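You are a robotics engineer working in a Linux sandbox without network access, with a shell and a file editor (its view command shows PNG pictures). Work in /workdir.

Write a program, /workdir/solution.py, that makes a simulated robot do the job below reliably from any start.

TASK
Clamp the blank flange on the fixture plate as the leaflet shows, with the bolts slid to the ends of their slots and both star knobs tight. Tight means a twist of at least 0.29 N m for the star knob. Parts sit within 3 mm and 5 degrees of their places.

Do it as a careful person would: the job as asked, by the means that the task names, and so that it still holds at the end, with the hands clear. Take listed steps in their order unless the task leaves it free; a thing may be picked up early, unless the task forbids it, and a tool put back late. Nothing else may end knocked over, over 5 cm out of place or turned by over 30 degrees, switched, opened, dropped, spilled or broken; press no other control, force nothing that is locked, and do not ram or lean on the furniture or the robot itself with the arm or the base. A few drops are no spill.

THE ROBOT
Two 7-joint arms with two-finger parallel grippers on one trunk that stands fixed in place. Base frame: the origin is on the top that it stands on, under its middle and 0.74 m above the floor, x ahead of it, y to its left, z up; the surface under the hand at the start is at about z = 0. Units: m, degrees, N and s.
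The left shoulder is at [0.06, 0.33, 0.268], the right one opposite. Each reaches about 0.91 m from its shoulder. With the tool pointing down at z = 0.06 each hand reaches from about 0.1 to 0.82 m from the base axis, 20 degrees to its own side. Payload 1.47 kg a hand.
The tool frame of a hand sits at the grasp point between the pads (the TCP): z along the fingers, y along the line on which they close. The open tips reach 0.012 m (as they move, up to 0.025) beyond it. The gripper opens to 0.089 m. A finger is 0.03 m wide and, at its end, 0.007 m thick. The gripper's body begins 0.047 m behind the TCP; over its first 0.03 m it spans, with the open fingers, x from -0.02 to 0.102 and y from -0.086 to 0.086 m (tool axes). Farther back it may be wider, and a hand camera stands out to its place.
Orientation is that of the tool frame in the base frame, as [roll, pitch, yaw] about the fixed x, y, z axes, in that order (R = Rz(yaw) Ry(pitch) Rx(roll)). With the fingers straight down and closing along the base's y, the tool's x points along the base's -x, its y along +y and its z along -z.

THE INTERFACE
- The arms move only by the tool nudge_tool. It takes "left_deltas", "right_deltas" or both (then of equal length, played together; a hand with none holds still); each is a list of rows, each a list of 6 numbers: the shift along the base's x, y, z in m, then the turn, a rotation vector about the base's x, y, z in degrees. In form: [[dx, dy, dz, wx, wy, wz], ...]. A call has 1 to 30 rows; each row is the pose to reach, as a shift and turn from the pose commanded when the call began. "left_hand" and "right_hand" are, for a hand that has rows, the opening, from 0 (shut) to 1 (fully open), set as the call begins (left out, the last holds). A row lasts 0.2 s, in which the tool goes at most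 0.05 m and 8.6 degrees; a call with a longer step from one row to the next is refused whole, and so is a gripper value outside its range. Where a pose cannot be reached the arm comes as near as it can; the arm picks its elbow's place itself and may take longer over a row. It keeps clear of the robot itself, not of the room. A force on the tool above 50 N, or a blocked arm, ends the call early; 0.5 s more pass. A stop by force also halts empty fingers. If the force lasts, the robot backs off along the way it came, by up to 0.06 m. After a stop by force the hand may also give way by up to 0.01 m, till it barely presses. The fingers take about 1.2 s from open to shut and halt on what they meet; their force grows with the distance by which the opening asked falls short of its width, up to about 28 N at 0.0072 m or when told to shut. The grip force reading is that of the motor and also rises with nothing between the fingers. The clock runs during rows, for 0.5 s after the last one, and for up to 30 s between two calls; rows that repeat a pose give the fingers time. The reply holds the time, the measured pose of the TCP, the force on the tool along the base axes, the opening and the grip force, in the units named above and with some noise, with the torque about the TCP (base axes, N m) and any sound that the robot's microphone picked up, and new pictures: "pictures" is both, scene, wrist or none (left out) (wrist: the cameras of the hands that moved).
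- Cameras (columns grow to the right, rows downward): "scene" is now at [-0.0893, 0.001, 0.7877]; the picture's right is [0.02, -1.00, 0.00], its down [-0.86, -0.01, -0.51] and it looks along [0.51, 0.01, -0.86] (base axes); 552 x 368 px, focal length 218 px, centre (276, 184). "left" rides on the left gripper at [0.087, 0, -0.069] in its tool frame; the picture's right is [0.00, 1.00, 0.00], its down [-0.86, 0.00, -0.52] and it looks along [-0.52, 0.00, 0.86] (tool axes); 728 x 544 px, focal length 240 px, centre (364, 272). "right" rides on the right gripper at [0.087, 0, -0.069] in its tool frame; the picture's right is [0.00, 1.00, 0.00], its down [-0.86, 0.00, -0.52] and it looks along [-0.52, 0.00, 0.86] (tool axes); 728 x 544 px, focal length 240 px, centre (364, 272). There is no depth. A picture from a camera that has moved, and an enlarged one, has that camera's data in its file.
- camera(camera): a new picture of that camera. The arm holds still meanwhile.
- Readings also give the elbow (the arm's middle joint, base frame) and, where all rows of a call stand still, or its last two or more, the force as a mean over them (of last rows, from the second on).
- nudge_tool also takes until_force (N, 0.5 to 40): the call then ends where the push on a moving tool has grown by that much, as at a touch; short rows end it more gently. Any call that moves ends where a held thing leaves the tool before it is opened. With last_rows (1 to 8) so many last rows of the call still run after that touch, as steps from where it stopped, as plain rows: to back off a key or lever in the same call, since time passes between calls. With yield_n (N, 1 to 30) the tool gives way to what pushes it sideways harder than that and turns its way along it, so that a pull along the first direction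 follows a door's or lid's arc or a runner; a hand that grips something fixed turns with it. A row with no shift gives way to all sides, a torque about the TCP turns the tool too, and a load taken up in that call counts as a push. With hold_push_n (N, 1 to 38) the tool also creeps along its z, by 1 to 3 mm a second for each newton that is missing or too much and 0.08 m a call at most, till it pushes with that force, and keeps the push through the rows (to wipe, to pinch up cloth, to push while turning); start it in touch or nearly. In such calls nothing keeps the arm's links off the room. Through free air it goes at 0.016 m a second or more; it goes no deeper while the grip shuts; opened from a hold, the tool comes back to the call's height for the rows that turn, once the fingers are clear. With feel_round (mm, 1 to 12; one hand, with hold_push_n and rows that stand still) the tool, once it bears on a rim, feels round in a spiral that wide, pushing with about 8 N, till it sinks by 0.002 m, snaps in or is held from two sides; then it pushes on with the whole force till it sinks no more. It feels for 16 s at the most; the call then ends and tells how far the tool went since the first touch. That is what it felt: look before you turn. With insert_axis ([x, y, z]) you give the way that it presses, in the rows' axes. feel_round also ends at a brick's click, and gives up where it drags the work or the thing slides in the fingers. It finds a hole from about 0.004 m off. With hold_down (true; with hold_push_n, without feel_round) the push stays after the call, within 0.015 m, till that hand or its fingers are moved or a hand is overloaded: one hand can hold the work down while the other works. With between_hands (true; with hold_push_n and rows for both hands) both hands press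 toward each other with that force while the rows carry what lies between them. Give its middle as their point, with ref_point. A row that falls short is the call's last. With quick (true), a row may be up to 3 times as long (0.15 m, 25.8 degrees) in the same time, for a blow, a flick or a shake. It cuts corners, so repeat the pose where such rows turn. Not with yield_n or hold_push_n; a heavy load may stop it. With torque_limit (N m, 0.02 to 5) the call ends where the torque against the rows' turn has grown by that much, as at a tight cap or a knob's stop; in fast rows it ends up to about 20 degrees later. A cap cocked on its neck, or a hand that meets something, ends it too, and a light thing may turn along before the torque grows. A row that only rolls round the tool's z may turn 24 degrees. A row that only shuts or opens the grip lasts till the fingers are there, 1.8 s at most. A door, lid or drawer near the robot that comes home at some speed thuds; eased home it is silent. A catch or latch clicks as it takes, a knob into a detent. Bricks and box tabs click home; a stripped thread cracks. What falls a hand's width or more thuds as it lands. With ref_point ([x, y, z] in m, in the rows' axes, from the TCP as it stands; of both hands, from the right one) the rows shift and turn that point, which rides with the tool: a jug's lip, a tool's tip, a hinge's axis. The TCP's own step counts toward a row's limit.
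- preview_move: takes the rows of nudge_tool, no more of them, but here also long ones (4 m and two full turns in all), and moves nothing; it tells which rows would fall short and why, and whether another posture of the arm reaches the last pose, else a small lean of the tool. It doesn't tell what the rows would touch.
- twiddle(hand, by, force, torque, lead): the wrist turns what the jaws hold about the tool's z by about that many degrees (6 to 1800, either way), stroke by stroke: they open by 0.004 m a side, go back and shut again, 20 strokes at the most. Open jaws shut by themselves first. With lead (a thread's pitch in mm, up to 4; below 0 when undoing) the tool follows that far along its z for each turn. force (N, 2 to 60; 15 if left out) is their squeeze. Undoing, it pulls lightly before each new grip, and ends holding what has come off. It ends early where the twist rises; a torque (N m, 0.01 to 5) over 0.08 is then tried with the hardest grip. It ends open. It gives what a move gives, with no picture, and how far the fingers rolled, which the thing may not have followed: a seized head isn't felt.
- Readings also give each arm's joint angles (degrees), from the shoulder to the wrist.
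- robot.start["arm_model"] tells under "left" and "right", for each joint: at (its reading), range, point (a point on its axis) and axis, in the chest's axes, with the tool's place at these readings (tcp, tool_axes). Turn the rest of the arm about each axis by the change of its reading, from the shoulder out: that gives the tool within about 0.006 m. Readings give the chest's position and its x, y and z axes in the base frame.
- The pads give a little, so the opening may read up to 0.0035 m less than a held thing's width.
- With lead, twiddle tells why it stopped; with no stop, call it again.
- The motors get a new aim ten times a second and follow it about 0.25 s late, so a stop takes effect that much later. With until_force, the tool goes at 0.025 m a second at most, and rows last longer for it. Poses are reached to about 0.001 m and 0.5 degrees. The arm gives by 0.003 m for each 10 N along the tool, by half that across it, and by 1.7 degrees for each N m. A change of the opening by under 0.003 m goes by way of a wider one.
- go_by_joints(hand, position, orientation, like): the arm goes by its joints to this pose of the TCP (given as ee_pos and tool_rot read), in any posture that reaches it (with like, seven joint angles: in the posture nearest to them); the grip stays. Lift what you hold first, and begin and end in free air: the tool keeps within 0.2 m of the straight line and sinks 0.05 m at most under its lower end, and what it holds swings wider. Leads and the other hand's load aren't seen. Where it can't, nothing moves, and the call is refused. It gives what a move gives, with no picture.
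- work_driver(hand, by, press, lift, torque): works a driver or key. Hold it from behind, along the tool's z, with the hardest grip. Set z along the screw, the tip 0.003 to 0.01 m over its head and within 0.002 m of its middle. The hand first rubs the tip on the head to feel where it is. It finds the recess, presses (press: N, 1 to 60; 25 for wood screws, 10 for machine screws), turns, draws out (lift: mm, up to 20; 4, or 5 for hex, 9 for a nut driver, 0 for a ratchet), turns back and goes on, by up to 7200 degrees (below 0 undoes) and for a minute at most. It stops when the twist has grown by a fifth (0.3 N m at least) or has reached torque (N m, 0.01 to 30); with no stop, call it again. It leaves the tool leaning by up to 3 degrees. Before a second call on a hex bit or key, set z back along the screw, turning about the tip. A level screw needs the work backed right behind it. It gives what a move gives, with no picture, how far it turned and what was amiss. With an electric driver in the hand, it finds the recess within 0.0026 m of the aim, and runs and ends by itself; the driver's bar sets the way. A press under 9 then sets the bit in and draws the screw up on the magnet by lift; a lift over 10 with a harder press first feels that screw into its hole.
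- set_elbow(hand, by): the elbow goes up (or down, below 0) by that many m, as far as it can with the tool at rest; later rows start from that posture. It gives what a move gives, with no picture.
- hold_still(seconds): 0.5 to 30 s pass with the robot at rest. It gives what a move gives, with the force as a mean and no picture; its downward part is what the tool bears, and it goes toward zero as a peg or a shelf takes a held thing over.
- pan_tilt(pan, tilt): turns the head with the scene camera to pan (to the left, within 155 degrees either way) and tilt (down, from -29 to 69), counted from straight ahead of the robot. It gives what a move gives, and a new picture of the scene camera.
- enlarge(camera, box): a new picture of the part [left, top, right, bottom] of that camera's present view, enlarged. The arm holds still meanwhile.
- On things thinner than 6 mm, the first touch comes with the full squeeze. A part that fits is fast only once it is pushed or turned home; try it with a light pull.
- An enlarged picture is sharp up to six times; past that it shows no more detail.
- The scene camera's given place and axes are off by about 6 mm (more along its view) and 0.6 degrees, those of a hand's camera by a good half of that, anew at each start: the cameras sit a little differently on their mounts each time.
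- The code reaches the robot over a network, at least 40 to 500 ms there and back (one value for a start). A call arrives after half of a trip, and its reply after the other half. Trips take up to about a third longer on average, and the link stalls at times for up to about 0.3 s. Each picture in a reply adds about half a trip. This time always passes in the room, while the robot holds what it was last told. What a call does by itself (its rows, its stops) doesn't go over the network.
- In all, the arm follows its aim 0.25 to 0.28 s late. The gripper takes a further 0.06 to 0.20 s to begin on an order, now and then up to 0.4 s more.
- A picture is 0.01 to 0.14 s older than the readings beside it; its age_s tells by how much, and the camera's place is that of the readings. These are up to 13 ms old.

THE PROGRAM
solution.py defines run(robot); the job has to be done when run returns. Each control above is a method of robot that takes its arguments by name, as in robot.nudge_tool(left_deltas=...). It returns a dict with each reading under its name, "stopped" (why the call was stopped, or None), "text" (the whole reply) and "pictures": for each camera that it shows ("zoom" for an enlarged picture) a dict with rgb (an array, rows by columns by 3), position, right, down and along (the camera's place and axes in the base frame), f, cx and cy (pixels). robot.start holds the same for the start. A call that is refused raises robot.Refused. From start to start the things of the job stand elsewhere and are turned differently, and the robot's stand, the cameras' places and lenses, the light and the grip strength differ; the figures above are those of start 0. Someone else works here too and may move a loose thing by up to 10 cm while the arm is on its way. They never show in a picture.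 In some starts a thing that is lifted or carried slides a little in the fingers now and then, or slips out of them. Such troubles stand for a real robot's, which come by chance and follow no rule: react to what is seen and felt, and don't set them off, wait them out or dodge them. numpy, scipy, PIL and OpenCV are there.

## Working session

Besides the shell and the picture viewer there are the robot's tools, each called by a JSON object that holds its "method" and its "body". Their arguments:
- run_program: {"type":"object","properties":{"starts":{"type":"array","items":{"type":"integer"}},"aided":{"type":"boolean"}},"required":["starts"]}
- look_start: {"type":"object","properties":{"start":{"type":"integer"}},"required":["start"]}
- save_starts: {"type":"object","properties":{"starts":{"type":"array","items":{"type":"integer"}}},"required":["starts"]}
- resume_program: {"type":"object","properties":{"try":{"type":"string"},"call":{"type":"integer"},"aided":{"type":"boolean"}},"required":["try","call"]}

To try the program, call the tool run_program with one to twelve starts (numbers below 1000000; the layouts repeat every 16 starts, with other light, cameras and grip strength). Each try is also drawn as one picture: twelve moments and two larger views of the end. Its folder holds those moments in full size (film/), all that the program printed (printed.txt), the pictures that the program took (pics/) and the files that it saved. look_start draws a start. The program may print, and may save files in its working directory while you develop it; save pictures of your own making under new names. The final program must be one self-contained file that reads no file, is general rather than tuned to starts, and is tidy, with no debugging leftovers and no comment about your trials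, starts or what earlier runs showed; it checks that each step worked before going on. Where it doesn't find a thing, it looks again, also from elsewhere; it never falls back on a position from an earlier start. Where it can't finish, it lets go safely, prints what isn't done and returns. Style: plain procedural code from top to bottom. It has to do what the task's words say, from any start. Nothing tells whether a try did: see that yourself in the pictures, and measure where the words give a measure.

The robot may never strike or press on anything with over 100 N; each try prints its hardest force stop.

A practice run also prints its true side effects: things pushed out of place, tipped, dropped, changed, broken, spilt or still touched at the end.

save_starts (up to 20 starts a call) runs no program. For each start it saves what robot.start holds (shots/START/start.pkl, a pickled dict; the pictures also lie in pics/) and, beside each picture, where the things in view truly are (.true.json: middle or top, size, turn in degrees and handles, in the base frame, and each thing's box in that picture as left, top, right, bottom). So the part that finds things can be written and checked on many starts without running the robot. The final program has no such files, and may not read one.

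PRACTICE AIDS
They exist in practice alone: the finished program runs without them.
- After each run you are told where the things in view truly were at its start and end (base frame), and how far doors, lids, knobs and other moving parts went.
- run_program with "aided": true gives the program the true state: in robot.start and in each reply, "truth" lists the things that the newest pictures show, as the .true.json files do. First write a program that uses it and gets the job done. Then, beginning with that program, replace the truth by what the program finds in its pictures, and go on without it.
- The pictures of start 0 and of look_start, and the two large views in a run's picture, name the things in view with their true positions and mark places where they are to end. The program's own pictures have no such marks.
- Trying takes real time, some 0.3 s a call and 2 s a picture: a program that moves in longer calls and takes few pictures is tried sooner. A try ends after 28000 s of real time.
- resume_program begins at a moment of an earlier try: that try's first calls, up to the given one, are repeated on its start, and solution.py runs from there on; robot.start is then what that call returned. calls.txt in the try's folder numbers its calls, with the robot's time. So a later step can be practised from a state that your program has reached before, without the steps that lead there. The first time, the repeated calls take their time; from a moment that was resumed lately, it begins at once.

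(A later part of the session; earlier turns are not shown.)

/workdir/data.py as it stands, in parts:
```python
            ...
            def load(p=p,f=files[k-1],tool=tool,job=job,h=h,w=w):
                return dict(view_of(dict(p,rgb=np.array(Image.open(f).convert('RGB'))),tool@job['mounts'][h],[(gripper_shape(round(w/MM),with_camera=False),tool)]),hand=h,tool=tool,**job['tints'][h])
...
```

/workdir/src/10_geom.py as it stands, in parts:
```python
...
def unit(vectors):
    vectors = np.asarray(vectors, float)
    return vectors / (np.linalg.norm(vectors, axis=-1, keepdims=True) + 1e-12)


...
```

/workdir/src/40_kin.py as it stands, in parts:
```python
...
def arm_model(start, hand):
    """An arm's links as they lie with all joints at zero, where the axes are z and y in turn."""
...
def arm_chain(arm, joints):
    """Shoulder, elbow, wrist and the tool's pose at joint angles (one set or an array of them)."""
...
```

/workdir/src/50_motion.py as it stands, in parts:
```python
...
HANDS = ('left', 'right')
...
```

```bash
cd /workdir && cat > slides.py <<'E'
import pickle, numpy as np, sys, glob, os
from scipy.spatial.transform import Rotation as R
for d in sorted(sum((glob.glob(f'runs/{p}_*') for p in sys.argv[1:]),[])):
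    if not os.path.exists(d+'/log.pkl'): continue
    L=pickle.load(open(d+'/log.pkl','rb'))
    print('###',d); lifts=0
    cur=None
    for i,(n,kw,r) in enumerate(L):
        if 'time' not in r or not r.get('truth'): continue
        for h in ('left','right'):
            if h+'_ee_pos' not in r: continue
            p=np.array(r[h+'_ee_pos']); Rm=R.from_euler('xyz',r[h+'_tool_rot'],degrees=True).as_matrix()
            if kw.get(h+'_hand')==0 and r[h+'_gripper_width']>0.005:
                t=min(r['truth'],key=lambda t:np.linalg.norm(np.array(t['centre'])-p))
                cur=dict(h=h,name=t['name'],off=Rm.T@(np.array(t['centre'])-p),t0=r['time'],i0=i,p=p,pl=p,c=np.array(t['centre']),tl=r['time'],w=r[h+'_gripper_width'])
                lifts+= t['centre'][2]<0.045
            elif cur and cur['h']==h:
                if kw.get(h+'_hand'): cur=None; continue
                T=[t for t in r['truth'] if t['name']==cur['name']]
                if not T: continue
                t=min(T,key=lambda t:np.linalg.norm(np.array(t['centre'])-p-Rm@cur['off']))
                off=Rm.T@(np.array(t['centre'])-p)
                dd=(off-cur['off'])*1000
                if np.linalg.norm(dd)>2.0 and np.linalg.norm(dd)<60 or r[h+'_gripper_width']<0.003:
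                    print(f"  {i} {n[:5]} {cur['name']:14s} +{i-cur['i0']} t {cur['tl']-cur['t0']:.1f}-{r['time']-cur['t0']:.1f} rise {cur['pl'][2]-cur['p'][2]:.3f}-{p[2]-cur['p'][2]:.3f} far {np.linalg.norm((cur['pl']-cur['p'])[:2]):.2f}-{np.linalg.norm((p-cur['p'])[:2]):.2f} tool {dd.round(1)} world {(Rm@dd).round(1)} w {cur['w']}->{r[h+'_gripper_width']}", 'F' if 'until_force' in kw or 'hold_push_n' in kw else '')
                    cur['off']=off
                    if r[h+'_gripper_width']<0.003: cur=None; continue
                cur['pl'],cur['tl']=p,r['time']
    print('  lifts',lifts)
E
python3 slides.py 017 019 022 | grep -v ' F$'
```

```text
### runs/017_start0
  lifts 14
### runs/019_start257
  305 nudge star knob      +25 t 22.3-23.1 rise 0.085-0.085 far 0.45-0.45 tool [ 2.1 -0.4  0.1] world [-1.6 -1.4 -0.1] w 0.0447->0.0442 
  309 nudge star knob      +29 t 25.3-26.1 rise 0.085-0.083 far 0.46-0.46 tool [ 2.6 -0.2 -1.7] world [-2.5 -0.7  1.7] w 0.0447->0.045 
  425 nudge star knob      +15 t 32.3-33.1 rise 0.084-0.084 far 0.45-0.45 tool [-0.6  0.9 -1.9] world [-0.9 -0.6  1.9] w 0.0455->0.0455 
  436 nudge star knob      +26 t 41.0-41.7 rise 0.083-0.082 far 0.45-0.45 tool [ 1.9 -0.5 -0.8] world [ 0.9 -1.8  0.8] w 0.0455->0.0455 
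  452 nudge star knob      +8 t 5.4-6.5 rise -0.001-0.000 far 0.00-0.00 tool [-5.5  0.  -0. ] world [ 1.1 -5.4  0. ] w 0.0489->0.0453 
  465 nudge star knob      +1 t 0.0-4.3 rise 0.000--0.002 far 0.00-0.00 tool [-2.   0.4 -0.7] world [-1.   1.8  0.7] w 0.0459->0.0454 
  lifts 12
### runs/019_start259
  lifts 9
### runs/019_start260
  108 nudge heel post      +1 t 0.0-1.1 rise 0.000-0.027 far 0.00-0.00 tool [ 1.4 -4.7 24.6] world [  0.3   5.  -24.6] w 0.0241->0.023 
  109 go_by heel post      +2 t 1.1-2.3 rise 0.027-0.026 far 0.00-0.00 tool [-1.7  3.6  1.6] world [-0.8 -3.9 -1.6] w 0.0241->0.0 
  248 go_by thick washer   +3 t 3.1-5.3 rise 0.095-0.098 far 0.00-0.44 tool [ 0.7 -0.3  2.9] world [ 0.3 -0.7 -2.9] w 0.0279->0.0275 
  264 nudge thick washer   +1 t 0.0-1.2 rise 0.000-0.023 far 0.00-0.00 tool [ 1.4  2.8 23.3] world [ -1.7  -2.6 -23.3] w 0.028->0.004 
  265 nudge thick washer   +2 t 1.2-2.1 rise 0.023-0.023 far 0.00-0.00 tool [-0.5 -0.4  0. ] world [ 0.1  0.6 -0. ] w 0.028->0.0 
  lifts 14
### runs/019_start261
  lifts 3
### runs/019_start263
  134 go_by heel post      +3 t 4.2-7.1 rise 0.125-0.125 far 0.00-0.35 tool [0.8 0.2 4.1] world [ 0.4 -0.7 -4.1] w 0.0235->0.0235 
  248 go_by thick washer   +3 t 3.5-6.2 rise 0.095-0.099 far 0.00-0.18 tool [-0.6 -0.2  2.5] world [-0.2 -0.6 -2.5] w 0.0281->0.0276 
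  265 go_by star knob      +3 t 3.2-6.2 rise 0.096-0.098 far 0.00-0.52 tool [0.9 0.3 7.1] world [ 0.9  0.2 -7.1] w 0.0446->0.0446 
  358 go_by star knob      +3 t 3.9-6.1 rise 0.125-0.098 far 0.00-0.26 tool [0.3 0.5 3.1] world [ 0.5 -0.3 -3.1] w 0.0447->0.0447 
  lifts 13
### runs/019_start270
  lifts 1
### runs/022_start259
  389 nudge star knob      +31 t 29.7-30.7 rise 0.085-0.084 far 0.34-0.34 tool [ 3.6 -0.3 -1.2] world [-1.7 -3.1  1.3] w 0.0444->0.0449 
  lifts 12
### runs/022_start260
  139 nudge heel post      +6 t 7.4-9.2 rise 0.042-0.036 far 0.46-0.46 tool [ 0.9 -0.4  1.9] world [ 0.4  0.2 -2.1] w 0.0236->0.0236 
  279 go_by star knob      +3 t 3.1-5.1 rise 0.125-0.098 far 0.00-0.37 tool [-0.1  0.8  1.9] world [-0.5 -0.6 -1.9] w 0.0451->0.0451 
  lifts 12
### runs/022_start261
  58 go_by slot bolt      +4 t 4.7-6.4 rise 0.096-0.042 far 0.33-0.33 tool [ 0.7 -0.2  2.2] world [-0.   0.7 -2.2] w 0.0117->0.0117 
  219 nudge clamp strap    +1 t 0.0-1.1 rise 0.000-0.025 far 0.00-0.00 tool [-0.1  0.7 24.9] world [  0.5  -0.4 -24.9] w 0.0281->0.0004 
  293 go_by star knob      +3 t 3.0-5.5 rise 0.161-0.160 far 0.00-0.42 tool [0.2 0.8 3.6] world [ 0.8  0.2 -3.6] w 0.0452->0.0452 
  lifts 13
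### runs/022_start269
  169 go_by blank flange   +2 t 1.3-3.3 rise 0.025-0.125 far 0.00-0.00 tool [ 0.6 -0.2  2.9] world [ 0.5  0.3 -2.9] w 0.0479->0.0479 
  284 go_by star knob      +3 t 2.8-5.2 rise 0.095-0.097 far 0.00-0.35 tool [0.5 0.4 2.2] world [ 0.4  0.4 -2.2] w 0.0448->0.0448 
  lifts 13
### runs/022_start270
  169 go_by blank flange   +2 t 1.3-3.4 rise 0.026-0.159 far 0.00-0.00 tool [-0.3 -0.1  3.3] world [-0.3  0.1 -3.3] w 0.048->0.0477 
  213 go_by clamp strap    +3 t 3.0-6.6 rise 0.125-0.098 far 0.00-0.15 tool [-0.5  0.5  3.5] world [-0.6  0.5 -3.5] w 0.028->0.028 
  234 go_by thick washer   +2 t 1.3-3.0 rise 0.025-0.125 far 0.00-0.00 tool [ 0.4 -0.5  4.1] world [ 0.5 -0.4 -4.1] w 0.0275->0.0268 
  239 nudge thick washer   +7 t 6.4-8.1 rise 0.102-0.102 far 0.25-0.25 tool [  9.2 172.9  87.3] world [-172.8   -8.7  -87.6] w 0.0275->0.0 
  267 go_by thick washer   +3 t 2.8-5.2 rise 0.095-0.108 far 0.02-0.31 tool [16.  -2.5 73.4] world [ -4.1   9.2 -74.5] w 0.028->0.0 
  lifts 12
### runs/022_start271
  lifts 12
```

```bash
cd /workdir && grep -B12 -A14 -E "force of|above 50|over 50|blocked|stopped in" runs/022_start260/debug.txt | cut -c1-260 | head -80; grep -h "plan_step" runs/022_*/debug.txt | awk '$5>5' | cut -c1-150
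```

```text
[97] push_to left [-0.3 -0.  -0. ] F [ 0.8 -0.2  2.1] 
[98] nudge row [26.  -0.   0.6] at [297.9  82.7  87.8] F [-0.8  0.  -0.8] free True
[99] nudge row [26.  -0.  -0.2] at [323.7  82.2  88. ] F [-0.9  0.4  1.2] free True
[100] nudge row [21.6  0.1  0.4] at [341.2  82.9  87.7] F [-1.9  0.2  1.1] free False
[103] measure_on_plate bolt True score 0.51 err [ 0.1  0.9 -0. ] yaw 1.0 tilt 0.0/0
[103] check_seat [-0. -0. -0.]
[103] ===== post 1 t 206.6
[103] plan_step left cost 0.5 relay None open 0.038 at [ 0.345   0.4127 -0.    ] pitch 0 yaw -45
[108] confirm 1.45 moved [ 0.  -0.1  0. ] err [ 0.  -0.4 -0.4] yaw 0.3 tilt 0.0/0
[112] take width 0.024
[117] measure_hold change [-0.1 -0.1  0.4] [-0. -0.  0.] err [ 0.2  0.5 -0.6] yaw 0.1 tilt 0.1/1
[120] push_to left [ -1.    0.2 -13.3] F [-0.3  0.2 -0.6] stop
[121]    stop nudge_tool {'hold_push_n': 7, 'feel_round': 4, 'insert_axis': [0, 0, -1]} stopped in row 3 (left hand): it sank and bears again, or is held from two sides; the commanded pose is now the measured one []
[121] lower off [-0.4  0.4 -0.4]
[124] measure_on_plate post True score 0.86 err [ 0.3  0.  -0.3] yaw 0.5 tilt 0.0/0
[124] check_seat [ 0.1  0.1 -0. ]
[124] ===== post -1 t 254.4
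[124] plan_step left cost 12.0 relay None open 0.089 at [0.0926 0.4075 0.    ] pitch 30 yaw -90
[129] confirm 0.76 moved [-0.  0. -0.] err [-0.4 -0.4 -0.3] yaw 0.2 tilt 0.0/0
[133] take width 0.0236
[138] measure_hold change [ 0.  -0.1  0. ] [ 0.   0.1 -0.1] err [ 0.8 -0.2 -0. ] yaw 0.1 tilt 0.1/0
[141] push_to left [ -0.3  -0.9 -16.2] F [-0.1  1.9 -0.8] stop
[142]    stop nudge_tool {'hold_push_n': 7, 'feel_round': 4, 'insert_axis': [0, 0, -1]} stopped in row 3 (left hand): it sank and bears again, or is held from two sides; the commanded pose is now the measured one []
[142] lower off [-0.2  0.3  2.5]
[145] measure_on_plate post True score 0.65 err [-0.1 -0.1 -0.4] yaw 0.0 tilt 0.0/0
[145] check_seat [-0.2 -0.1  0. ]
[145] ===== plug 1 t 313.4
[145] plan_step left cost 4.9 relay None open 0.043 at [0.1628 0.2501 0.    ] pitch 30 yaw -0
[150] confirm 0.94 moved [0.1 0.2 0. ] err [-0.1  0.3  0. ] yaw -0.4 tilt 0.0/0
[154] take width 0.0291
[159] measure_hold change [-0.4 -0.1  0.1] [ 0.  -0.  -0.2] err [-0.4 -0.4 -0.2] yaw 0.2 tilt 0.1/0
[162] push_to left [  0.7   0.  -15.6] F [-0.4  0.3 -2.5] stop
[163]    stop nudge_tool {'hold_push_n': 7, 'feel_round': 4, 'insert_axis': [0, 0, -1]} None []
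[163] lower off [-0.5  0.3 -0.1]
[166] measure_on_plate plug True score 0.88 err [-1.  -0.3 -0. ] yaw 0.2 tilt 0.0/0
[166] check_seat [-1.1 -0.3 -0. ]
[166] ===== flange 1 t 368.3
--
[261] lower off [-0.1  0.3 -0.1]
[264] measure_on_plate washer True score 0.89 err [-0.3 -0.4 -0. ] yaw 0.0 tilt 0.0/0
[264] measure_on_plate bolt True score 0.55 err [-0.3  0.2 -0. ] yaw 0.8 tilt 0.0/0
[264] check_seat [-0.3  0.6  0. ]
[264] ===== knob 1 t 554.9
[264] plan_step left cost 0.9 relay None open 0.059 at [ 0.1504 -0.056  -0.    ] pitch 0 yaw -30
[267]    stop go_by_joints {'hand': 'left'} stopped (left hand): the force on the tool passed its limit at 50 N (the readings are from after the stop); the commanded pose is now the measured one []
[272] confirm 1.28 moved [-0.3 -0.4 -0. ] err [ 0.2 -0.4 -0.3] yaw 0.1 tilt 0.0/0
[276] take width 0.0451
[280] measure_hold change [ 1.4 -0.1  1.6] [-0.   3.   0.1] err [ 1.3 -0.4  0.1] yaw -0.2 tilt 2.8/0
[283] push_to left [-1.1  0.3 -4.4] F [ 1.1 -0.3 -2.4] stop
[283] lower off [ 0.8 -0.4  1.4]
[344]    stop nudge_tool {'torque_limit': 0.12} stopped in row 3 (left hand): the torque grew by the amount asked; the commanded pose is now the measured one []
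[355] screw_tight z 0.0758 M [-0.02  0.01  0.46]
[358] measure_on_plate knob True score 0.76 err [-0.2 -0.3 -0.3] yaw -0.0 tilt 0.0/0
[358] check_seat [-0.4 -0.2 -0. ]
[358] ===== knob -1 t 707.9
[358] plan_step left cost 0.4 relay None open 0.059 at [ 0.23   -0.0789  0.    ] pitch 0 yaw -30
[362] confirm 1.21 moved [-0.3 -0.1 -0. ] err [-0.3 -0.  -0.2] yaw -0.3 tilt 0.0/0
[366] take width 0.0453
[370] measure_hold change [-0.5 -0.1  0.6] [-0.  -0.1  0.1] err [-0.3  0.4 -1.2] yaw -0.3 tilt 0.1/0
[373] push_to left [ 1.2  0.2 -3. ] F [ 0.1 -0.6  0. ] stop
[373] lower off [-0.2 -0.4 -0.7]
[419]    stop nudge_tool {'torque_limit': 0.12} stopped in row 6 (left hand): the torque grew by the amount asked; the commanded pose is now the measured one []
[431] screw_tight z 0.0763 M [0.   0.02 0.46]
[434] measure_on_plate knob True score 0.77 err [-0.3 -0.2 -0.3] yaw -0.1 tilt 0.0/0
[434] check_seat [-0.4 -0.2 -0. ]
[199] plan_step right cost 9.3 relay None open 0.042 at [ 0.2261 -0.3396 -0.    ] pitch 30 yaw 90
[219] plan_step right cost 5.2 relay None open 0.042 at [ 0.1949 -0.1994  0.    ] pitch 10 yaw 90
[238] plan_step right cost 13.2 relay None open 0.089 at [ 0.1527 -0.3379  0.    ] pitch 30 yaw 90
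[337] plan_step right cost 10.2 relay True open 0.059 at [ 0.1512 -0.4262 -0.    ] pitch 30 yaw 60
[124] plan_step left cost 12.0 relay None open 0.089 at [0.0926 0.4075 0.    ] pitch 30 yaw -90
[135] plan_step left cost 7.1 relay None open 0.043 at [0.0966 0.2261 0.    ] pitch 30 yaw 0
[148] plan_step left cost 7.2 relay None open 0.043 at [0.0414 0.2118 0.    ] pitch 30 yaw -135
[254] plan_step right cost 10.1 relay None open 0.042 at [ 0.166  -0.3169  0.    ] pitch 30 yaw 90
[350] plan_step right cost 8.3 relay True open 0.059 at [ 0.2495 -0.4193 -0.    ] pitch 10 yaw -0
[70] plan_step right cost 8.4 relay None open 0.026 at [ 0.1546 -0.3151 -0.    ] pitch 30 yaw 75
[254] plan_step right cost 7.6 relay None open 0.042 at [ 0.2318 -0.3088 -0.    ] pitch 20 yaw -90
[353] plan_step raises Stuck there is no way to grip the washer
[205] plan_step right cost 8.7 relay None open 0.042 at [ 0.1369 -0.4403 -0.    ] pitch 30 yaw -90
[226] plan_step right cost 5.2 relay None open 0.042 at [ 0.2251 -0.2317 -0.    ] pitch 10 yaw 90
[245] plan_step right cost 7.9 relay None open 0.042 at [ 0.1314 -0.2236 -0.    ] pitch 30 yaw 90
```

```bash
cd /workdir && cat data.py core.py | head -90; python3 - <<'E'
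import pickle, numpy as np
L=pickle.load(open('runs/022_start260/log.pkl','rb'))
for i in range(262,273):
    n,kw,r=L[i]
    h='left'
    print(i,n,{k:np.round(v,3).tolist() for k,v in kw.items() if k in('position','orientation','like')},'\n    ',r.get('time'),r.get(h+'_ee_pos'),r.get(h+'_tool_rot'),r.get(h+'_joint angles'),r.get(h+'_gripper_width'),r.get(h+'_contact_force'),r.get(h+'_moment'),r.get('stopped'), [l for l in r['text'].split('\n') if 'sound' in l or 'hear' in l])
E
```

```text
from core import *
def run_views(d):
    """views (nominal mounts), scene view and truth from a dev run folder"""
    log=pickle.load(open(d+'/log.pkl','rb'));files=sorted(f for f in glob.glob(d+'/pics/*.png') if not f.split('/')[-1].startswith('000'))
    now={};views=[];truth={};scene=None;k=0
    for n,(name,kw,r) in enumerate(log):
        now.update(r)
        for t in r.get('truth') or []: truth.setdefault((t['name'],tuple(np.round(t['centre'],2))),t)
        if name=='start':start=r;continue
        for cam,p in (r.get('pictures') or {}).items():
            p=dict(p,rgb=np.array(Image.open(files[k]).convert('RGB')));k+=1
            if cam=='scene': scene=scene_view(p);continue
            h=kw.get('camera',cam);job=dict(now=now);tool=tool_pose(job,h)
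            v=dict(view_of(p,tool@MOUNT,[(gripper_shape(round(opening_of(job,h)/MM),with_camera=False),tool)]),hand=h,tool=tool,call=n,truth=r.get('truth'),file=files[k-1])
            views.append(v)
    return dict(views=views,scene=scene,truth=list(truth.values()),start=start,log=log)
RUNS=sorted(glob.glob('/workdir/runs/01[56]_start*'),key=lambda d:int(d.split('start')[1]))
NAMES={'centring plug':'plug','blank flange':'flange','heel post':'post','slot bolt':'bolt','clamp strap':'strap','thick washer':'washer','star knob':'knob','pin holder':'holder'}
def true_things(truth):
    out=[]
    for t in truth:
        if t['name'] in NAMES:
            n=NAMES[t['name']];out.append(dict(name=n,pose=frame((*t['centre'][:2],0),(0,0,t['yaw']+{'strap':180,'holder':90}.get(n,0)))))
    return out
def printed_poses(d):
    out=[]
    for l in open(d+'/printed.txt').read().split('\n')[:2]:
        txt=l.replace('[',' ').replace(']',' ').split();out.append(frame([float(x) for x in txt[1:4]],(0,0,float(txt[4]))))
    return out
def calibrated(d):
    D=run_views(d);P,M,leaf=pickle.load(open('/workdir/cal16.pkl','rb'))[d]
    for v in D['views']: v['pose']=v['tool']@M[v['hand']]
    arms={h:arm_model(D['start'],h) for h in HANDS}
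    D['fixed']=[dict(name='mast',pose=frame())]+[dict(name='column',pose=frame(a['shoulder']*[1,1,0])) for a in arms.values()]+[dict(name='plate',pose=P),dict(name='leaflet',pose=leaf)]
    D['true']=true_things(D['truth']);D['plate']=P;D['arms']=arms;D['mounts']=M
    return D
def zooms(d):
    """all enlarged hand views of a full dev run, with calibrated mounts; each with the nearest true part to the picture's middle"""
    log=pickle.load(open(d+'/log.pkl','rb'));snaps=pickle.load(open(d+'/snap.pkl','rb'))
    files=sorted(f for f in glob.glob(d+'/pics/*.png') if not f.split('/')[-1].startswith('000'))
    now={};k=0;out=[]
    for n,(name,kw,r) in enumerate(log):
        now.update(r)
        if name=='start':continue
        for cam,p in (r.get('pictures') or {}).items():
            k+=1
            if cam!='zoom' or n<=snaps[0][0]:continue
            sn=[s for s in snaps if s[0]<n][-1];job=pickle.loads(sn[2]);job['now']=now
            h=kw['camera'];tool=tool_pose(job,h);w=opening_of(job,h)
            def load(p=p,f=files[k-1],tool=tool,job=job,h=h,w=w):
                return dict(view_of(dict(p,rgb=np.array(Image.open(f).convert('RGB'))),tool@job['mounts'][h],[(gripper_shape(round(w/MM),with_camera=False),tool)]),hand=h,tool=tool,**job['tints'][h])
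            part=sn[1][0];T=[t for t in r.get('truth') or [] if NAMES.get(t['name'])==part]
            if not T:continue
            t=min(T,key=lambda t:np.linalg.norm(t['centre']-tool[:3,3]))
            if np.linalg.norm(t['centre']-tool[:3,3])>0.15:continue
            pose=frame(t['centre'],(0,0,t['yaw']+180*(part=='strap')))@frame(-MODELS[part]['middle'])
            kind='held' if w<width_of(part)+0.004 else 'seat' if pose[2,3]>0.006 else 'rest'
            things=[x for x in job['things'] if x['name']!=part or any(x is y for y in job['seated'].values())]
            out.append(dict(run=d,call=n,name=part,side=sn[1][1],kind=kind,pose=pose,tilt=t['tilt'],load=load,tool=tool,things=things,job=job,file=files[k-1]))
    return out
def job_at(d,call):
    log=pickle.load(open(d+'/log.pkl','rb'));snaps=pickle.load(open(d+'/snap.pkl','rb'))
    sn=[s for s in snaps if s[0]<=call][-1];job=pickle.loads(sn[2]);now={}
    for name,kw,r in log[:call+1]: now.update(r)
    job['now']=now;return job,sn[1]
import glob,json,pickle,time,sys
from PIL import Image
for _f in sorted(glob.glob('/workdir/src/*.py')): exec(compile(open(_f).read(),_f,'exec'))
np.set_printoptions(precision=4,suppress=True,linewidth=170)
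def picpose(p):
    T=frame(p['position']);U,_,V=np.linalg.svd(np.c_[p['right'],p['down'],p['along']]);T[:3,:3]=U@V;return T
def rgb_of(v): return np.clip(v['image']**2,0,255).astype(np.uint8)
def overlay(v,items,scale=1,im=None):
    im=cv2.resize(rgb_of(v),None,fx=scale,fy=scale,interpolation=cv2.INTER_CUBIC) if im is None else im
    for m,pose,*c in items:
        e=unhidden(m,pose,v,facing_edges(m,pose,v))
        for u in (project(v,apply(pose,e[:,:3]))+0.5)*scale-0.5: cv2.circle(im,(int(round(u[0])),int(round(u[1]))),1 if scale*v['f']>600 else 0,c[0] if c else (0,255,0),-1)
    return im
def wire(v,body,pose,im,scale=1,col=(255,255,0)):
    C=body['corners'].reshape(-1,8,3)
    for c in C:
        for a,b in [(i,(i+1)%4) for i in range(4)]+[(4+i,4+(i+1)%4) for i in range(4)]+[(i,i+4) for i in range(4)]:
            P=apply(pose,np.linspace(c[a],c[b],20));P=P[apply(inverse(v['pose']),P)[:,2]>0.01]
            if len(P)>1: cv2.polylines(im,[(project(v,P)*scale).clip(-5000,5000).astype(np.int32)],False,col,1)
    return im
def sheet(ims,cols,name='/workdir/pics/m.png',w=None):
    if w: ims=[cv2.resize(i,(w,int(w*ims[0].shape[0]/ims[0].shape[1])),interpolation=cv2.INTER_AREA) for i in ims]
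    ims=list(ims)+[np.zeros_like(ims[0])]*(-len(ims)%cols)
    Image.fromarray(np.concatenate([np.concatenate(ims[i:i+cols],1) for i in range(0,len(ims),cols)])).save(name)
262 nudge_tool {} 
     553.3 [0.1641, 0.7159, 0.3301] [-179.9, 0.2, 75.0] [-74.8, -15.2, 0.0, 115.9, -0.1, 79.5, 0.2] 0.0417 [0.4, 1.1, 0.9] [-0.01, 0.0, -0.01] None []
263 nudge_tool {} 
     554.9 [0.1641, 0.716, 0.3301] [-179.9, 0.2, 75.0] [-74.8, -15.2, 0.0, 115.9, -0.1, 79.5, 0.2] 0.0417 [-0.1, -1.0, -0.1] [0.0, -0.04, 0.01] None []
264 enlarge {} 
     None None None None None None None None []
265 nudge_tool {} 
     558.7 [0.1631, 0.716, 0.33] [-179.9, 0.2, 75.0] [-74.9, -15.2, -0.1, 115.9, -0.2, 79.5, 0.1] 0.0595 [-0.8, 0.1, 0.2] [-0.02, 0.0, 0.01] None []
266 go_by_joints {'position': [0.163, -0.716, 0.33], 'orientation': [180.0, 0.0, -75.0], 'like': [-74.992, -15.36, 0.0, 116.119, -0.0, 79.241, 0.008]} 
     562.0 [0.1637, 0.7165, 0.3301] [-179.9, 0.2, 75.0] [-74.9, -15.1, -0.1, 115.8, -0.2, 79.5, 0.1] 0.0595 [-0.7, 0.0, 0.8] [-0.02, 0.0, 0.01] None []
267 go_by_joints {'position': [0.15, -0.056, 0.1], 'orientation': [-180.0, 0.0, -76.408], 'like': [76.817, -1.737, 0.0, 142.45, -0.0, 39.283, 0.409]} 
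     564.9 [0.3135, 0.2865, 0.0868] [-169.6, 17.4, 31.0] [11.6, -10.7, -3.9, 152.5, 2.2, 58.2, 35.9] 0.0588 [1.3, 6.2, 6.2] [-0.21, -0.17, 0.22] stopped (left hand): the force on the tool passed its limit at 50 N (the readings are from after the stop); the commanded pose is now the measured one []
268 go_by_joints {'position': [0.326, 0.286, 0.156], 'orientation': [-169.6, 17.4, 31.0], 'like': [7.41, -16.911, 0.0, 145.008, 2.488, 71.972, 35.625]} 
     566.8 [0.3258, 0.2856, 0.1553] [-169.6, 17.6, 30.9] [7.6, -16.7, -0.1, 144.9, 2.5, 72.0, 35.5] 0.0573 [0.0, -0.4, 0.4] [-0.01, 0.01, 0.01] None []
269 go_by_joints {'position': [0.15, -0.056, 0.146], 'orientation': [-180.0, 0.0, -76.408], 'like': [76.817, -7.357, 0.0, 139.519, -0.0, 47.834, 0.409]} 
     568.9 [0.1497, -0.0567, 0.146] [-179.9, 0.1, -76.3] [74.7, -7.2, 2.3, 139.3, 0.3, 48.0, 0.4] 0.0573 [0.6, 0.4, -0.2] [0.01, -0.01, 0.0] None []
270 go_by_joints {'position': [0.15, -0.056, 0.1], 'orientation': [-180.0, 0.0, -76.408], 'like': [76.817, -1.737, 0.0, 142.45, -0.0, 39.283, 0.409]} 
     569.8 [0.1504, -0.0564, 0.1003] [179.9, 0.1, -76.2] [74.1, -1.7, 2.8, 142.3, 0.2, 39.5, 0.5] 0.0573 [-0.5, -0.1, -0.1] [0.05, 0.0, -0.01] None []
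271 preview_move {} 
     None None None None None None None None []
272 enlarge {} 
     None None None None None None None None []
```

```bash
cd /workdir && cat > t29.py <<'E'
from data import *
rows=[]
for d in sorted(glob.glob('runs/019_*')+glob.glob('runs/022_*')+glob.glob('runs/017_*')):
    if not os.path.exists(d+'/log.pkl') if (os:=__import__('os')) else 0: continue
    L=pickle.load(open(d+'/log.pkl','rb'));now={};arms={h:arm_model(L[0][2],h) for h in HANDS}
    for i,(n,kw,r) in enumerate(L):
        if n=='go_by_joints':
            h=kw['hand'];a=np.array(now[h+'_joint angles']);b=np.array(kw['like'])
            T=arm_chain(arms[h],np.linspace(a,b,41))[2][:,:3,3]
            u=unit(T[-1]-T[0]);s=((T-T[0])@u).clip(0,np.linalg.norm(T[-1]-T[0]));dev=np.linalg.norm(T-T[0]-s[:,None]*u,axis=1).max()
            sink=min(T[0,2],T[-1,2])-T[:,2].min()
            if 'refused' in r: print('refused',d,i,round(dev,3),round(sink,3),r['refused'][:150]);continue
            end=np.array(r[h+'_joint angles'])
            rows.append((d,i,dev,sink,abs(b-a).max(),abs(end-b).max(),r['text'].split('\n')[0][:200],r['time']-now['time'],L[i-1][0]))
        now.update(r)
print(len(rows))
import collections,re
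print(collections.Counter(re.sub(r'[-\d.]+','#',r[6]) for r in rows))
for r in rows:
    if r[2]>0.16 or r[3]>0.03 or r[5]>5: print(r[0][5:],r[1],'dev %.3f sink %.3f dj %.0f enddiff %.1f dt %.1f'%(r[2],r[3],r[4],r[5],r[7]),r[8],r[6][:100])
E
OMP_NUM_THREADS=1 python3 t29.py | cut -c1-250 | head -90
```

```text
refused runs/019_start257 247 0.393 0.0 it found no way there; nothing moved
refused runs/019_start257 248 0.393 0.0 it found no way there; nothing moved
refused runs/019_start257 251 0.064 0.0 it found no way there; nothing moved
refused runs/019_start257 252 0.07 0.0 it found no way there; nothing moved
refused runs/019_start257 253 0.07 0.0 it found no way there; nothing moved
refused runs/019_start257 254 0.067 0.0 it found no way there; nothing moved
refused runs/019_start257 255 0.067 0.0 it found no way there; nothing moved
refused runs/019_start257 256 0.07 0.0 it found no way there; nothing moved
refused runs/019_start257 257 0.064 0.0 it found no way there; nothing moved
refused runs/019_start257 258 0.064 0.0 it found no way there; nothing moved
refused runs/019_start257 260 0.075 0.0 it found no way there; nothing moved
refused runs/019_start257 261 0.075 0.0 it found no way there; nothing moved
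refused runs/019_start257 262 0.075 0.0 it found no way there; nothing moved
refused runs/019_start257 263 0.074 0.0 it found no way there; nothing moved
refused runs/019_start257 264 0.074 0.0 it found no way there; nothing moved
refused runs/019_start257 265 0.075 0.0 it found no way there; nothing moved
refused runs/019_start257 266 0.071 0.0 it found no way there; nothing moved
refused runs/019_start257 267 0.071 0.0 it found no way there; nothing moved
refused runs/019_start257 268 0.075 0.0 it found no way there; nothing moved
refused runs/019_start257 269 0.068 0.0 it found no way there; nothing moved
refused runs/019_start257 270 0.068 0.0 it found no way there; nothing moved
refused runs/019_start257 272 0.079 0.0 it found no way there; nothing moved
refused runs/019_start259 225 0.355 0.0 it found no way there; nothing moved
refused runs/019_start259 226 0.355 0.0 it found no way there; nothing moved
1051
Counter({'time: #': 1051})
017_start0 4 dev 0.169 sink 0.000 dj 142 enddiff 0.4 dt 3.6 go_by_joints time: 9.3
017_start0 6 dev 0.211 sink 0.000 dj 130 enddiff 6.1 dt 11.2 pan_tilt time: 21.7
017_start0 10 dev 0.000 sink 0.000 dj 90 enddiff 6.4 dt 2.8 camera time: 27.1
017_start0 26 dev 0.241 sink 0.000 dj 149 enddiff 0.6 dt 4.1 camera time: 47.1
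017_start0 27 dev 0.274 sink 0.000 dj 130 enddiff 0.4 dt 3.7 go_by_joints time: 50.8
017_start0 96 dev 0.228 sink 0.000 dj 122 enddiff 0.3 dt 3.3 nudge_tool time: 192.2
017_start0 153 dev 0.051 sink 0.000 dj 61 enddiff 15.1 dt 2.4 nudge_tool time: 278.6
017_start0 154 dev 0.000 sink 0.000 dj 15 enddiff 15.1 dt 1.1 go_by_joints time: 279.7
017_start0 172 dev 0.205 sink 0.000 dj 115 enddiff 0.3 dt 3.2 nudge_tool time: 306.3
017_start0 209 dev 0.038 sink 0.000 dj 43 enddiff 16.3 dt 2.0 nudge_tool time: 361.0
017_start0 238 dev 0.004 sink 0.000 dj 75 enddiff 9.0 dt 2.3 go_by_joints time: 400.0
017_start0 352 dev 0.025 sink 0.000 dj 35 enddiff 7.2 dt 2.2 go_by_joints time: 586.2
017_start0 439 dev 0.225 sink 0.000 dj 103 enddiff 0.6 dt 3.9 go_by_joints time: 724.2
019_start257 4 dev 0.192 sink 0.000 dj 145 enddiff 0.7 dt 3.8 go_by_joints time: 9.5
019_start257 6 dev 0.212 sink 0.000 dj 131 enddiff 3.4 dt 11.3 pan_tilt time: 22.0
019_start257 26 dev 0.241 sink 0.000 dj 149 enddiff 0.2 dt 4.0 camera time: 47.4
019_start257 27 dev 0.286 sink 0.000 dj 134 enddiff 2.0 dt 3.7 go_by_joints time: 51.1
019_start257 29 dev 0.000 sink 0.000 dj 85 enddiff 5.1 dt 2.5 camera time: 53.6
019_start257 71 dev 0.313 sink 0.000 dj 139 enddiff 0.6 dt 4.2 go_by_joints time: 139.2
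019_start257 72 dev 0.328 sink 0.000 dj 152 enddiff 9.8 dt 4.8 go_by_joints time: 144.0
019_start257 73 dev 0.001 sink 0.000 dj 10 enddiff 10.2 dt 0.9 go_by_joints time: 144.9
019_start257 81 dev 0.002 sink 0.000 dj 12 enddiff 11.5 dt 1.2 nudge_tool time: 153.0
019_start257 199 dev 0.004 sink 0.000 dj 18 enddiff 5.2 dt 1.4 nudge_tool time: 332.9
019_start257 227 dev 0.167 sink 0.000 dj 112 enddiff 0.3 dt 3.3 nudge_tool time: 395.0
019_start257 228 dev 0.185 sink 0.000 dj 121 enddiff 0.5 dt 3.2 go_by_joints time: 398.2
019_start257 246 dev 0.241 sink 0.000 dj 132 enddiff 0.4 dt 3.6 nudge_tool time: 427.5
019_start257 250 dev 0.171 sink 0.000 dj 138 enddiff 1.4 dt 3.5 go_by_joints time: 434.8
019_start257 403 dev 0.165 sink 0.000 dj 101 enddiff 0.3 dt 3.6 nudge_tool time: 614.5
019_start257 514 dev 0.233 sink 0.000 dj 106 enddiff 0.2 dt 3.1 go_by_joints time: 785.8
019_start259 4 dev 0.162 sink 0.000 dj 138 enddiff 0.3 dt 3.6 go_by_joints time: 9.8
019_start259 6 dev 0.244 sink 0.000 dj 130 enddiff 13.2 dt 13.6 pan_tilt time: 24.6
019_start259 27 dev 0.242 sink 0.000 dj 149 enddiff 0.2 dt 4.1 camera time: 51.3
019_start259 28 dev 0.218 sink 0.000 dj 130 enddiff 6.6 dt 3.8 go_by_joints time: 55.1
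019_start259 29 dev 0.000 sink 0.000 dj 7 enddiff 6.8 dt 0.9 go_by_joints time: 56.0
019_start259 31 dev 0.000 sink 0.000 dj 85 enddiff 7.8 dt 2.7 camera time: 58.7
019_start259 33 dev 0.000 sink 0.000 dj 90 enddiff 8.9 dt 2.8 camera time: 61.5
019_start259 35 dev 0.000 sink 0.000 dj 85 enddiff 9.8 dt 2.6 camera time: 64.1
019_start259 73 dev 0.252 sink 0.000 dj 124 enddiff 0.4 dt 4.0 go_by_joints time: 150.3
019_start259 74 dev 0.342 sink 0.000 dj 159 enddiff 4.1 dt 5.4 go_by_joints time: 155.7
019_start259 83 dev 0.002 sink 0.000 dj 12 enddiff 6.3 dt 1.3 nudge_tool time: 165.2
019_start259 176 dev 0.022 sink 0.000 dj 35 enddiff 7.6 dt 1.6 go_by_joints time: 340.3
019_start259 177 dev 0.001 sink 0.000 dj 8 enddiff 7.8 dt 1.0 go_by_joints time: 341.3
019_start259 186 dev 0.242 sink 0.000 dj 125 enddiff 0.3 dt 3.3 go_by_joints time: 356.8
019_start259 215 dev 0.045 sink 0.000 dj 88 enddiff 12.2 dt 2.5 go_by_joints time: 397.1
019_start259 223 dev 0.001 sink 0.000 dj 15 enddiff 14.1 dt 1.4 nudge_tool time: 413.9
019_start259 224 dev 0.180 sink 0.000 dj 112 enddiff 0.3 dt 3.2 go_by_joints time: 417.1
019_start259 227 dev 0.354 sink 0.000 dj 150 enddiff 2.4 dt 5.8 go_by_joints time: 422.9
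019_start259 245 dev 0.204 sink 0.000 dj 117 enddiff 0.6 dt 4.0 nudge_tool time: 453.4
019_start260 26 dev 0.241 sink 0.000 dj 149 enddiff 0.1 dt 3.9 camera time: 48.7
019_start260 27 dev 0.323 sink 0.000 dj 136 enddiff 0.8 dt 4.1 go_by_joints time: 52.8
019_start260 49 dev 0.241 sink 0.000 dj 149 enddiff 0.7 dt 4.0 nudge_tool time: 110.8
019_start260 56 dev 0.211 sink 0.000 dj 113 enddiff 1.9 dt 3.1 go_by_joints time: 130.9
019_start260 87 dev 0.017 sink 0.000 dj 41 enddiff 13.0 dt 1.7 go_by_joints time: 172.0
019_start260 100 dev 0.275 sink 0.000 dj 130 enddiff 0.3 dt 3.6 nudge_tool time: 202.8
019_start260 109 dev 0.005 sink 0.000 dj 23 enddiff 22.9 dt 1.2 nudge_tool time: 213.4
019_start260 153 dev 0.176 sink 0.000 dj 115 enddiff 1.8 dt 3.2 go_by_joints time: 305.9
019_start260 267 dev 0.361 sink 0.000 dj 142 enddiff 0.5 dt 3.7 go_by_joints time: 479.8
019_start260 276 dev 0.363 sink 0.000 dj 143 enddiff 1.6 dt 4.8 go_by_joints time: 501.3
019_start260 294 dev 0.019 sink 0.000 dj 49 enddiff 5.6 dt 1.8 nudge_tool time: 523.7
019_start260 302 dev 0.002 sink 0.000 dj 13 enddiff 6.9 dt 1.2 nudge_tool time: 532.7
019_start260 459 dev 0.193 sink 0.000 dj 120 enddiff 0.2 dt 3.7 enlarge time: 784.5
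019_start261 6 dev 0.203 sink 0.000 dj 130 enddiff 3.1 dt 12.0 pan_tilt time: 23.4
019_start261 10 dev 0.000 sink 0.000 dj 90 enddiff 8.3 dt 2.6 camera time: 28.5
019_start261 12 dev 0.000 sink 0.000 dj 86 enddiff 6.5 dt 2.6 camera time: 31.1
```

```bash
cd /workdir && cat >> t29.py <<'E'
print('-----')
import matplotlib
E
sed -i '/^import matplotlib/d' t29.py && cat >> t29.py <<'E'
for lo,hi in ((0,20),(20,40),(40,60),(60,80),(80,100),(100,120),(120,200)):
    for name,sel in (('direct',lambda r:r[2]<0.195),('wide',lambda r:r[2]>=0.195)):
        R=[r for r in rows if lo<=r[4]<hi and r[8]=='go_by_joints' and sel(r)]
        if R:
            res=np.array([r[7]-r[4]/50 for r in R]);print(lo,hi,name,len(R),np.percentile(res,[0,50,90,100]).round(2),[(r[0][5:],r[1],round(r[2],2),round(r[4]),round(r[7],1)) for r,x in zip(R,res) if x>1.6 and name=='direct'])
E
OMP_NUM_THREADS=1 python3 t29.py | sed -n '/-----/,$p' | cut -c1-600
```

```text
-----
0 20 direct 149 [0.7  0.87 1.63 2.47] [('017_start0', 58, np.float64(0.0), 8, 1.8), ('017_start0', 126, np.float64(0.0), 8, 1.8), ('017_start0', 164, np.float64(0.0), 9, 1.8), ('017_start0', 257, np.float64(0.0), 15, 2.0), ('019_start257', 259, np.float64(0.0), 8, 2.0), ('019_start257', 271, np.float64(0.0), 11, 2.7), ('019_start259', 60, np.float64(0.0), 9, 1.8), ('019_start263', 115, np.float64(0.0), 11, 2.4), ('019_start263', 185, np.float64(0.0), 5, 2.1), ('019_start263', 203, np.float64(0.0), 13, 2.2), ('019_start263', 342, np.float64(0.0), 17, 2.3), ('019_start270', 59, np.float64(0.0), 
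20 40 direct 47 [0.68 0.96 1.57 1.96] [('019_start263', 114, np.float64(0.01), 23, 2.4), ('019_start263', 341, np.float64(0.01), 27, 2.5), ('022_start260', 157, np.float64(0.02), 34, 2.3), ('022_start270', 118, np.float64(0.01), 28, 2.2)]
40 60 direct 70 [0.63 1.02 1.59 2.85] [('019_start257', 249, np.float64(0.0), 48, 3.8), ('022_start269', 247, np.float64(0.04), 50, 2.7), ('022_start270', 81, np.float64(0.07), 54, 2.7), ('022_start270', 160, np.float64(0.04), 47, 2.6), ('022_start270', 170, np.float64(0.04), 49, 2.6), ('022_start271', 177, np.float64(0.04), 46, 2.6)]
60 80 direct 40 [0.68 0.86 1.51 1.94] [('017_start0', 125, np.float64(0.07), 69, 3.0), ('019_start263', 175, np.float64(0.06), 71, 3.3), ('022_start269', 201, np.float64(0.11), 78, 3.5)]
80 100 direct 23 [0.63 0.84 1.35 1.67] [('022_start259', 465, np.float64(0.18), 97, 3.6)]
80 100 wide 1 [1.6 1.6 1.6 1.6] []
100 120 direct 9 [0.83 0.95 1.38 1.73] [('022_start270', 257, np.float64(0.19), 108, 3.9)]
100 120 wide 5 [0.84 1.5  1.75 1.84] []
120 200 direct 28 [-0.13  0.79  1.    1.86] [('019_start263', 194, np.float64(0.16), 127, 4.4)]
120 200 wide 38 [-0.13  1.15  1.99  2.79] []
```

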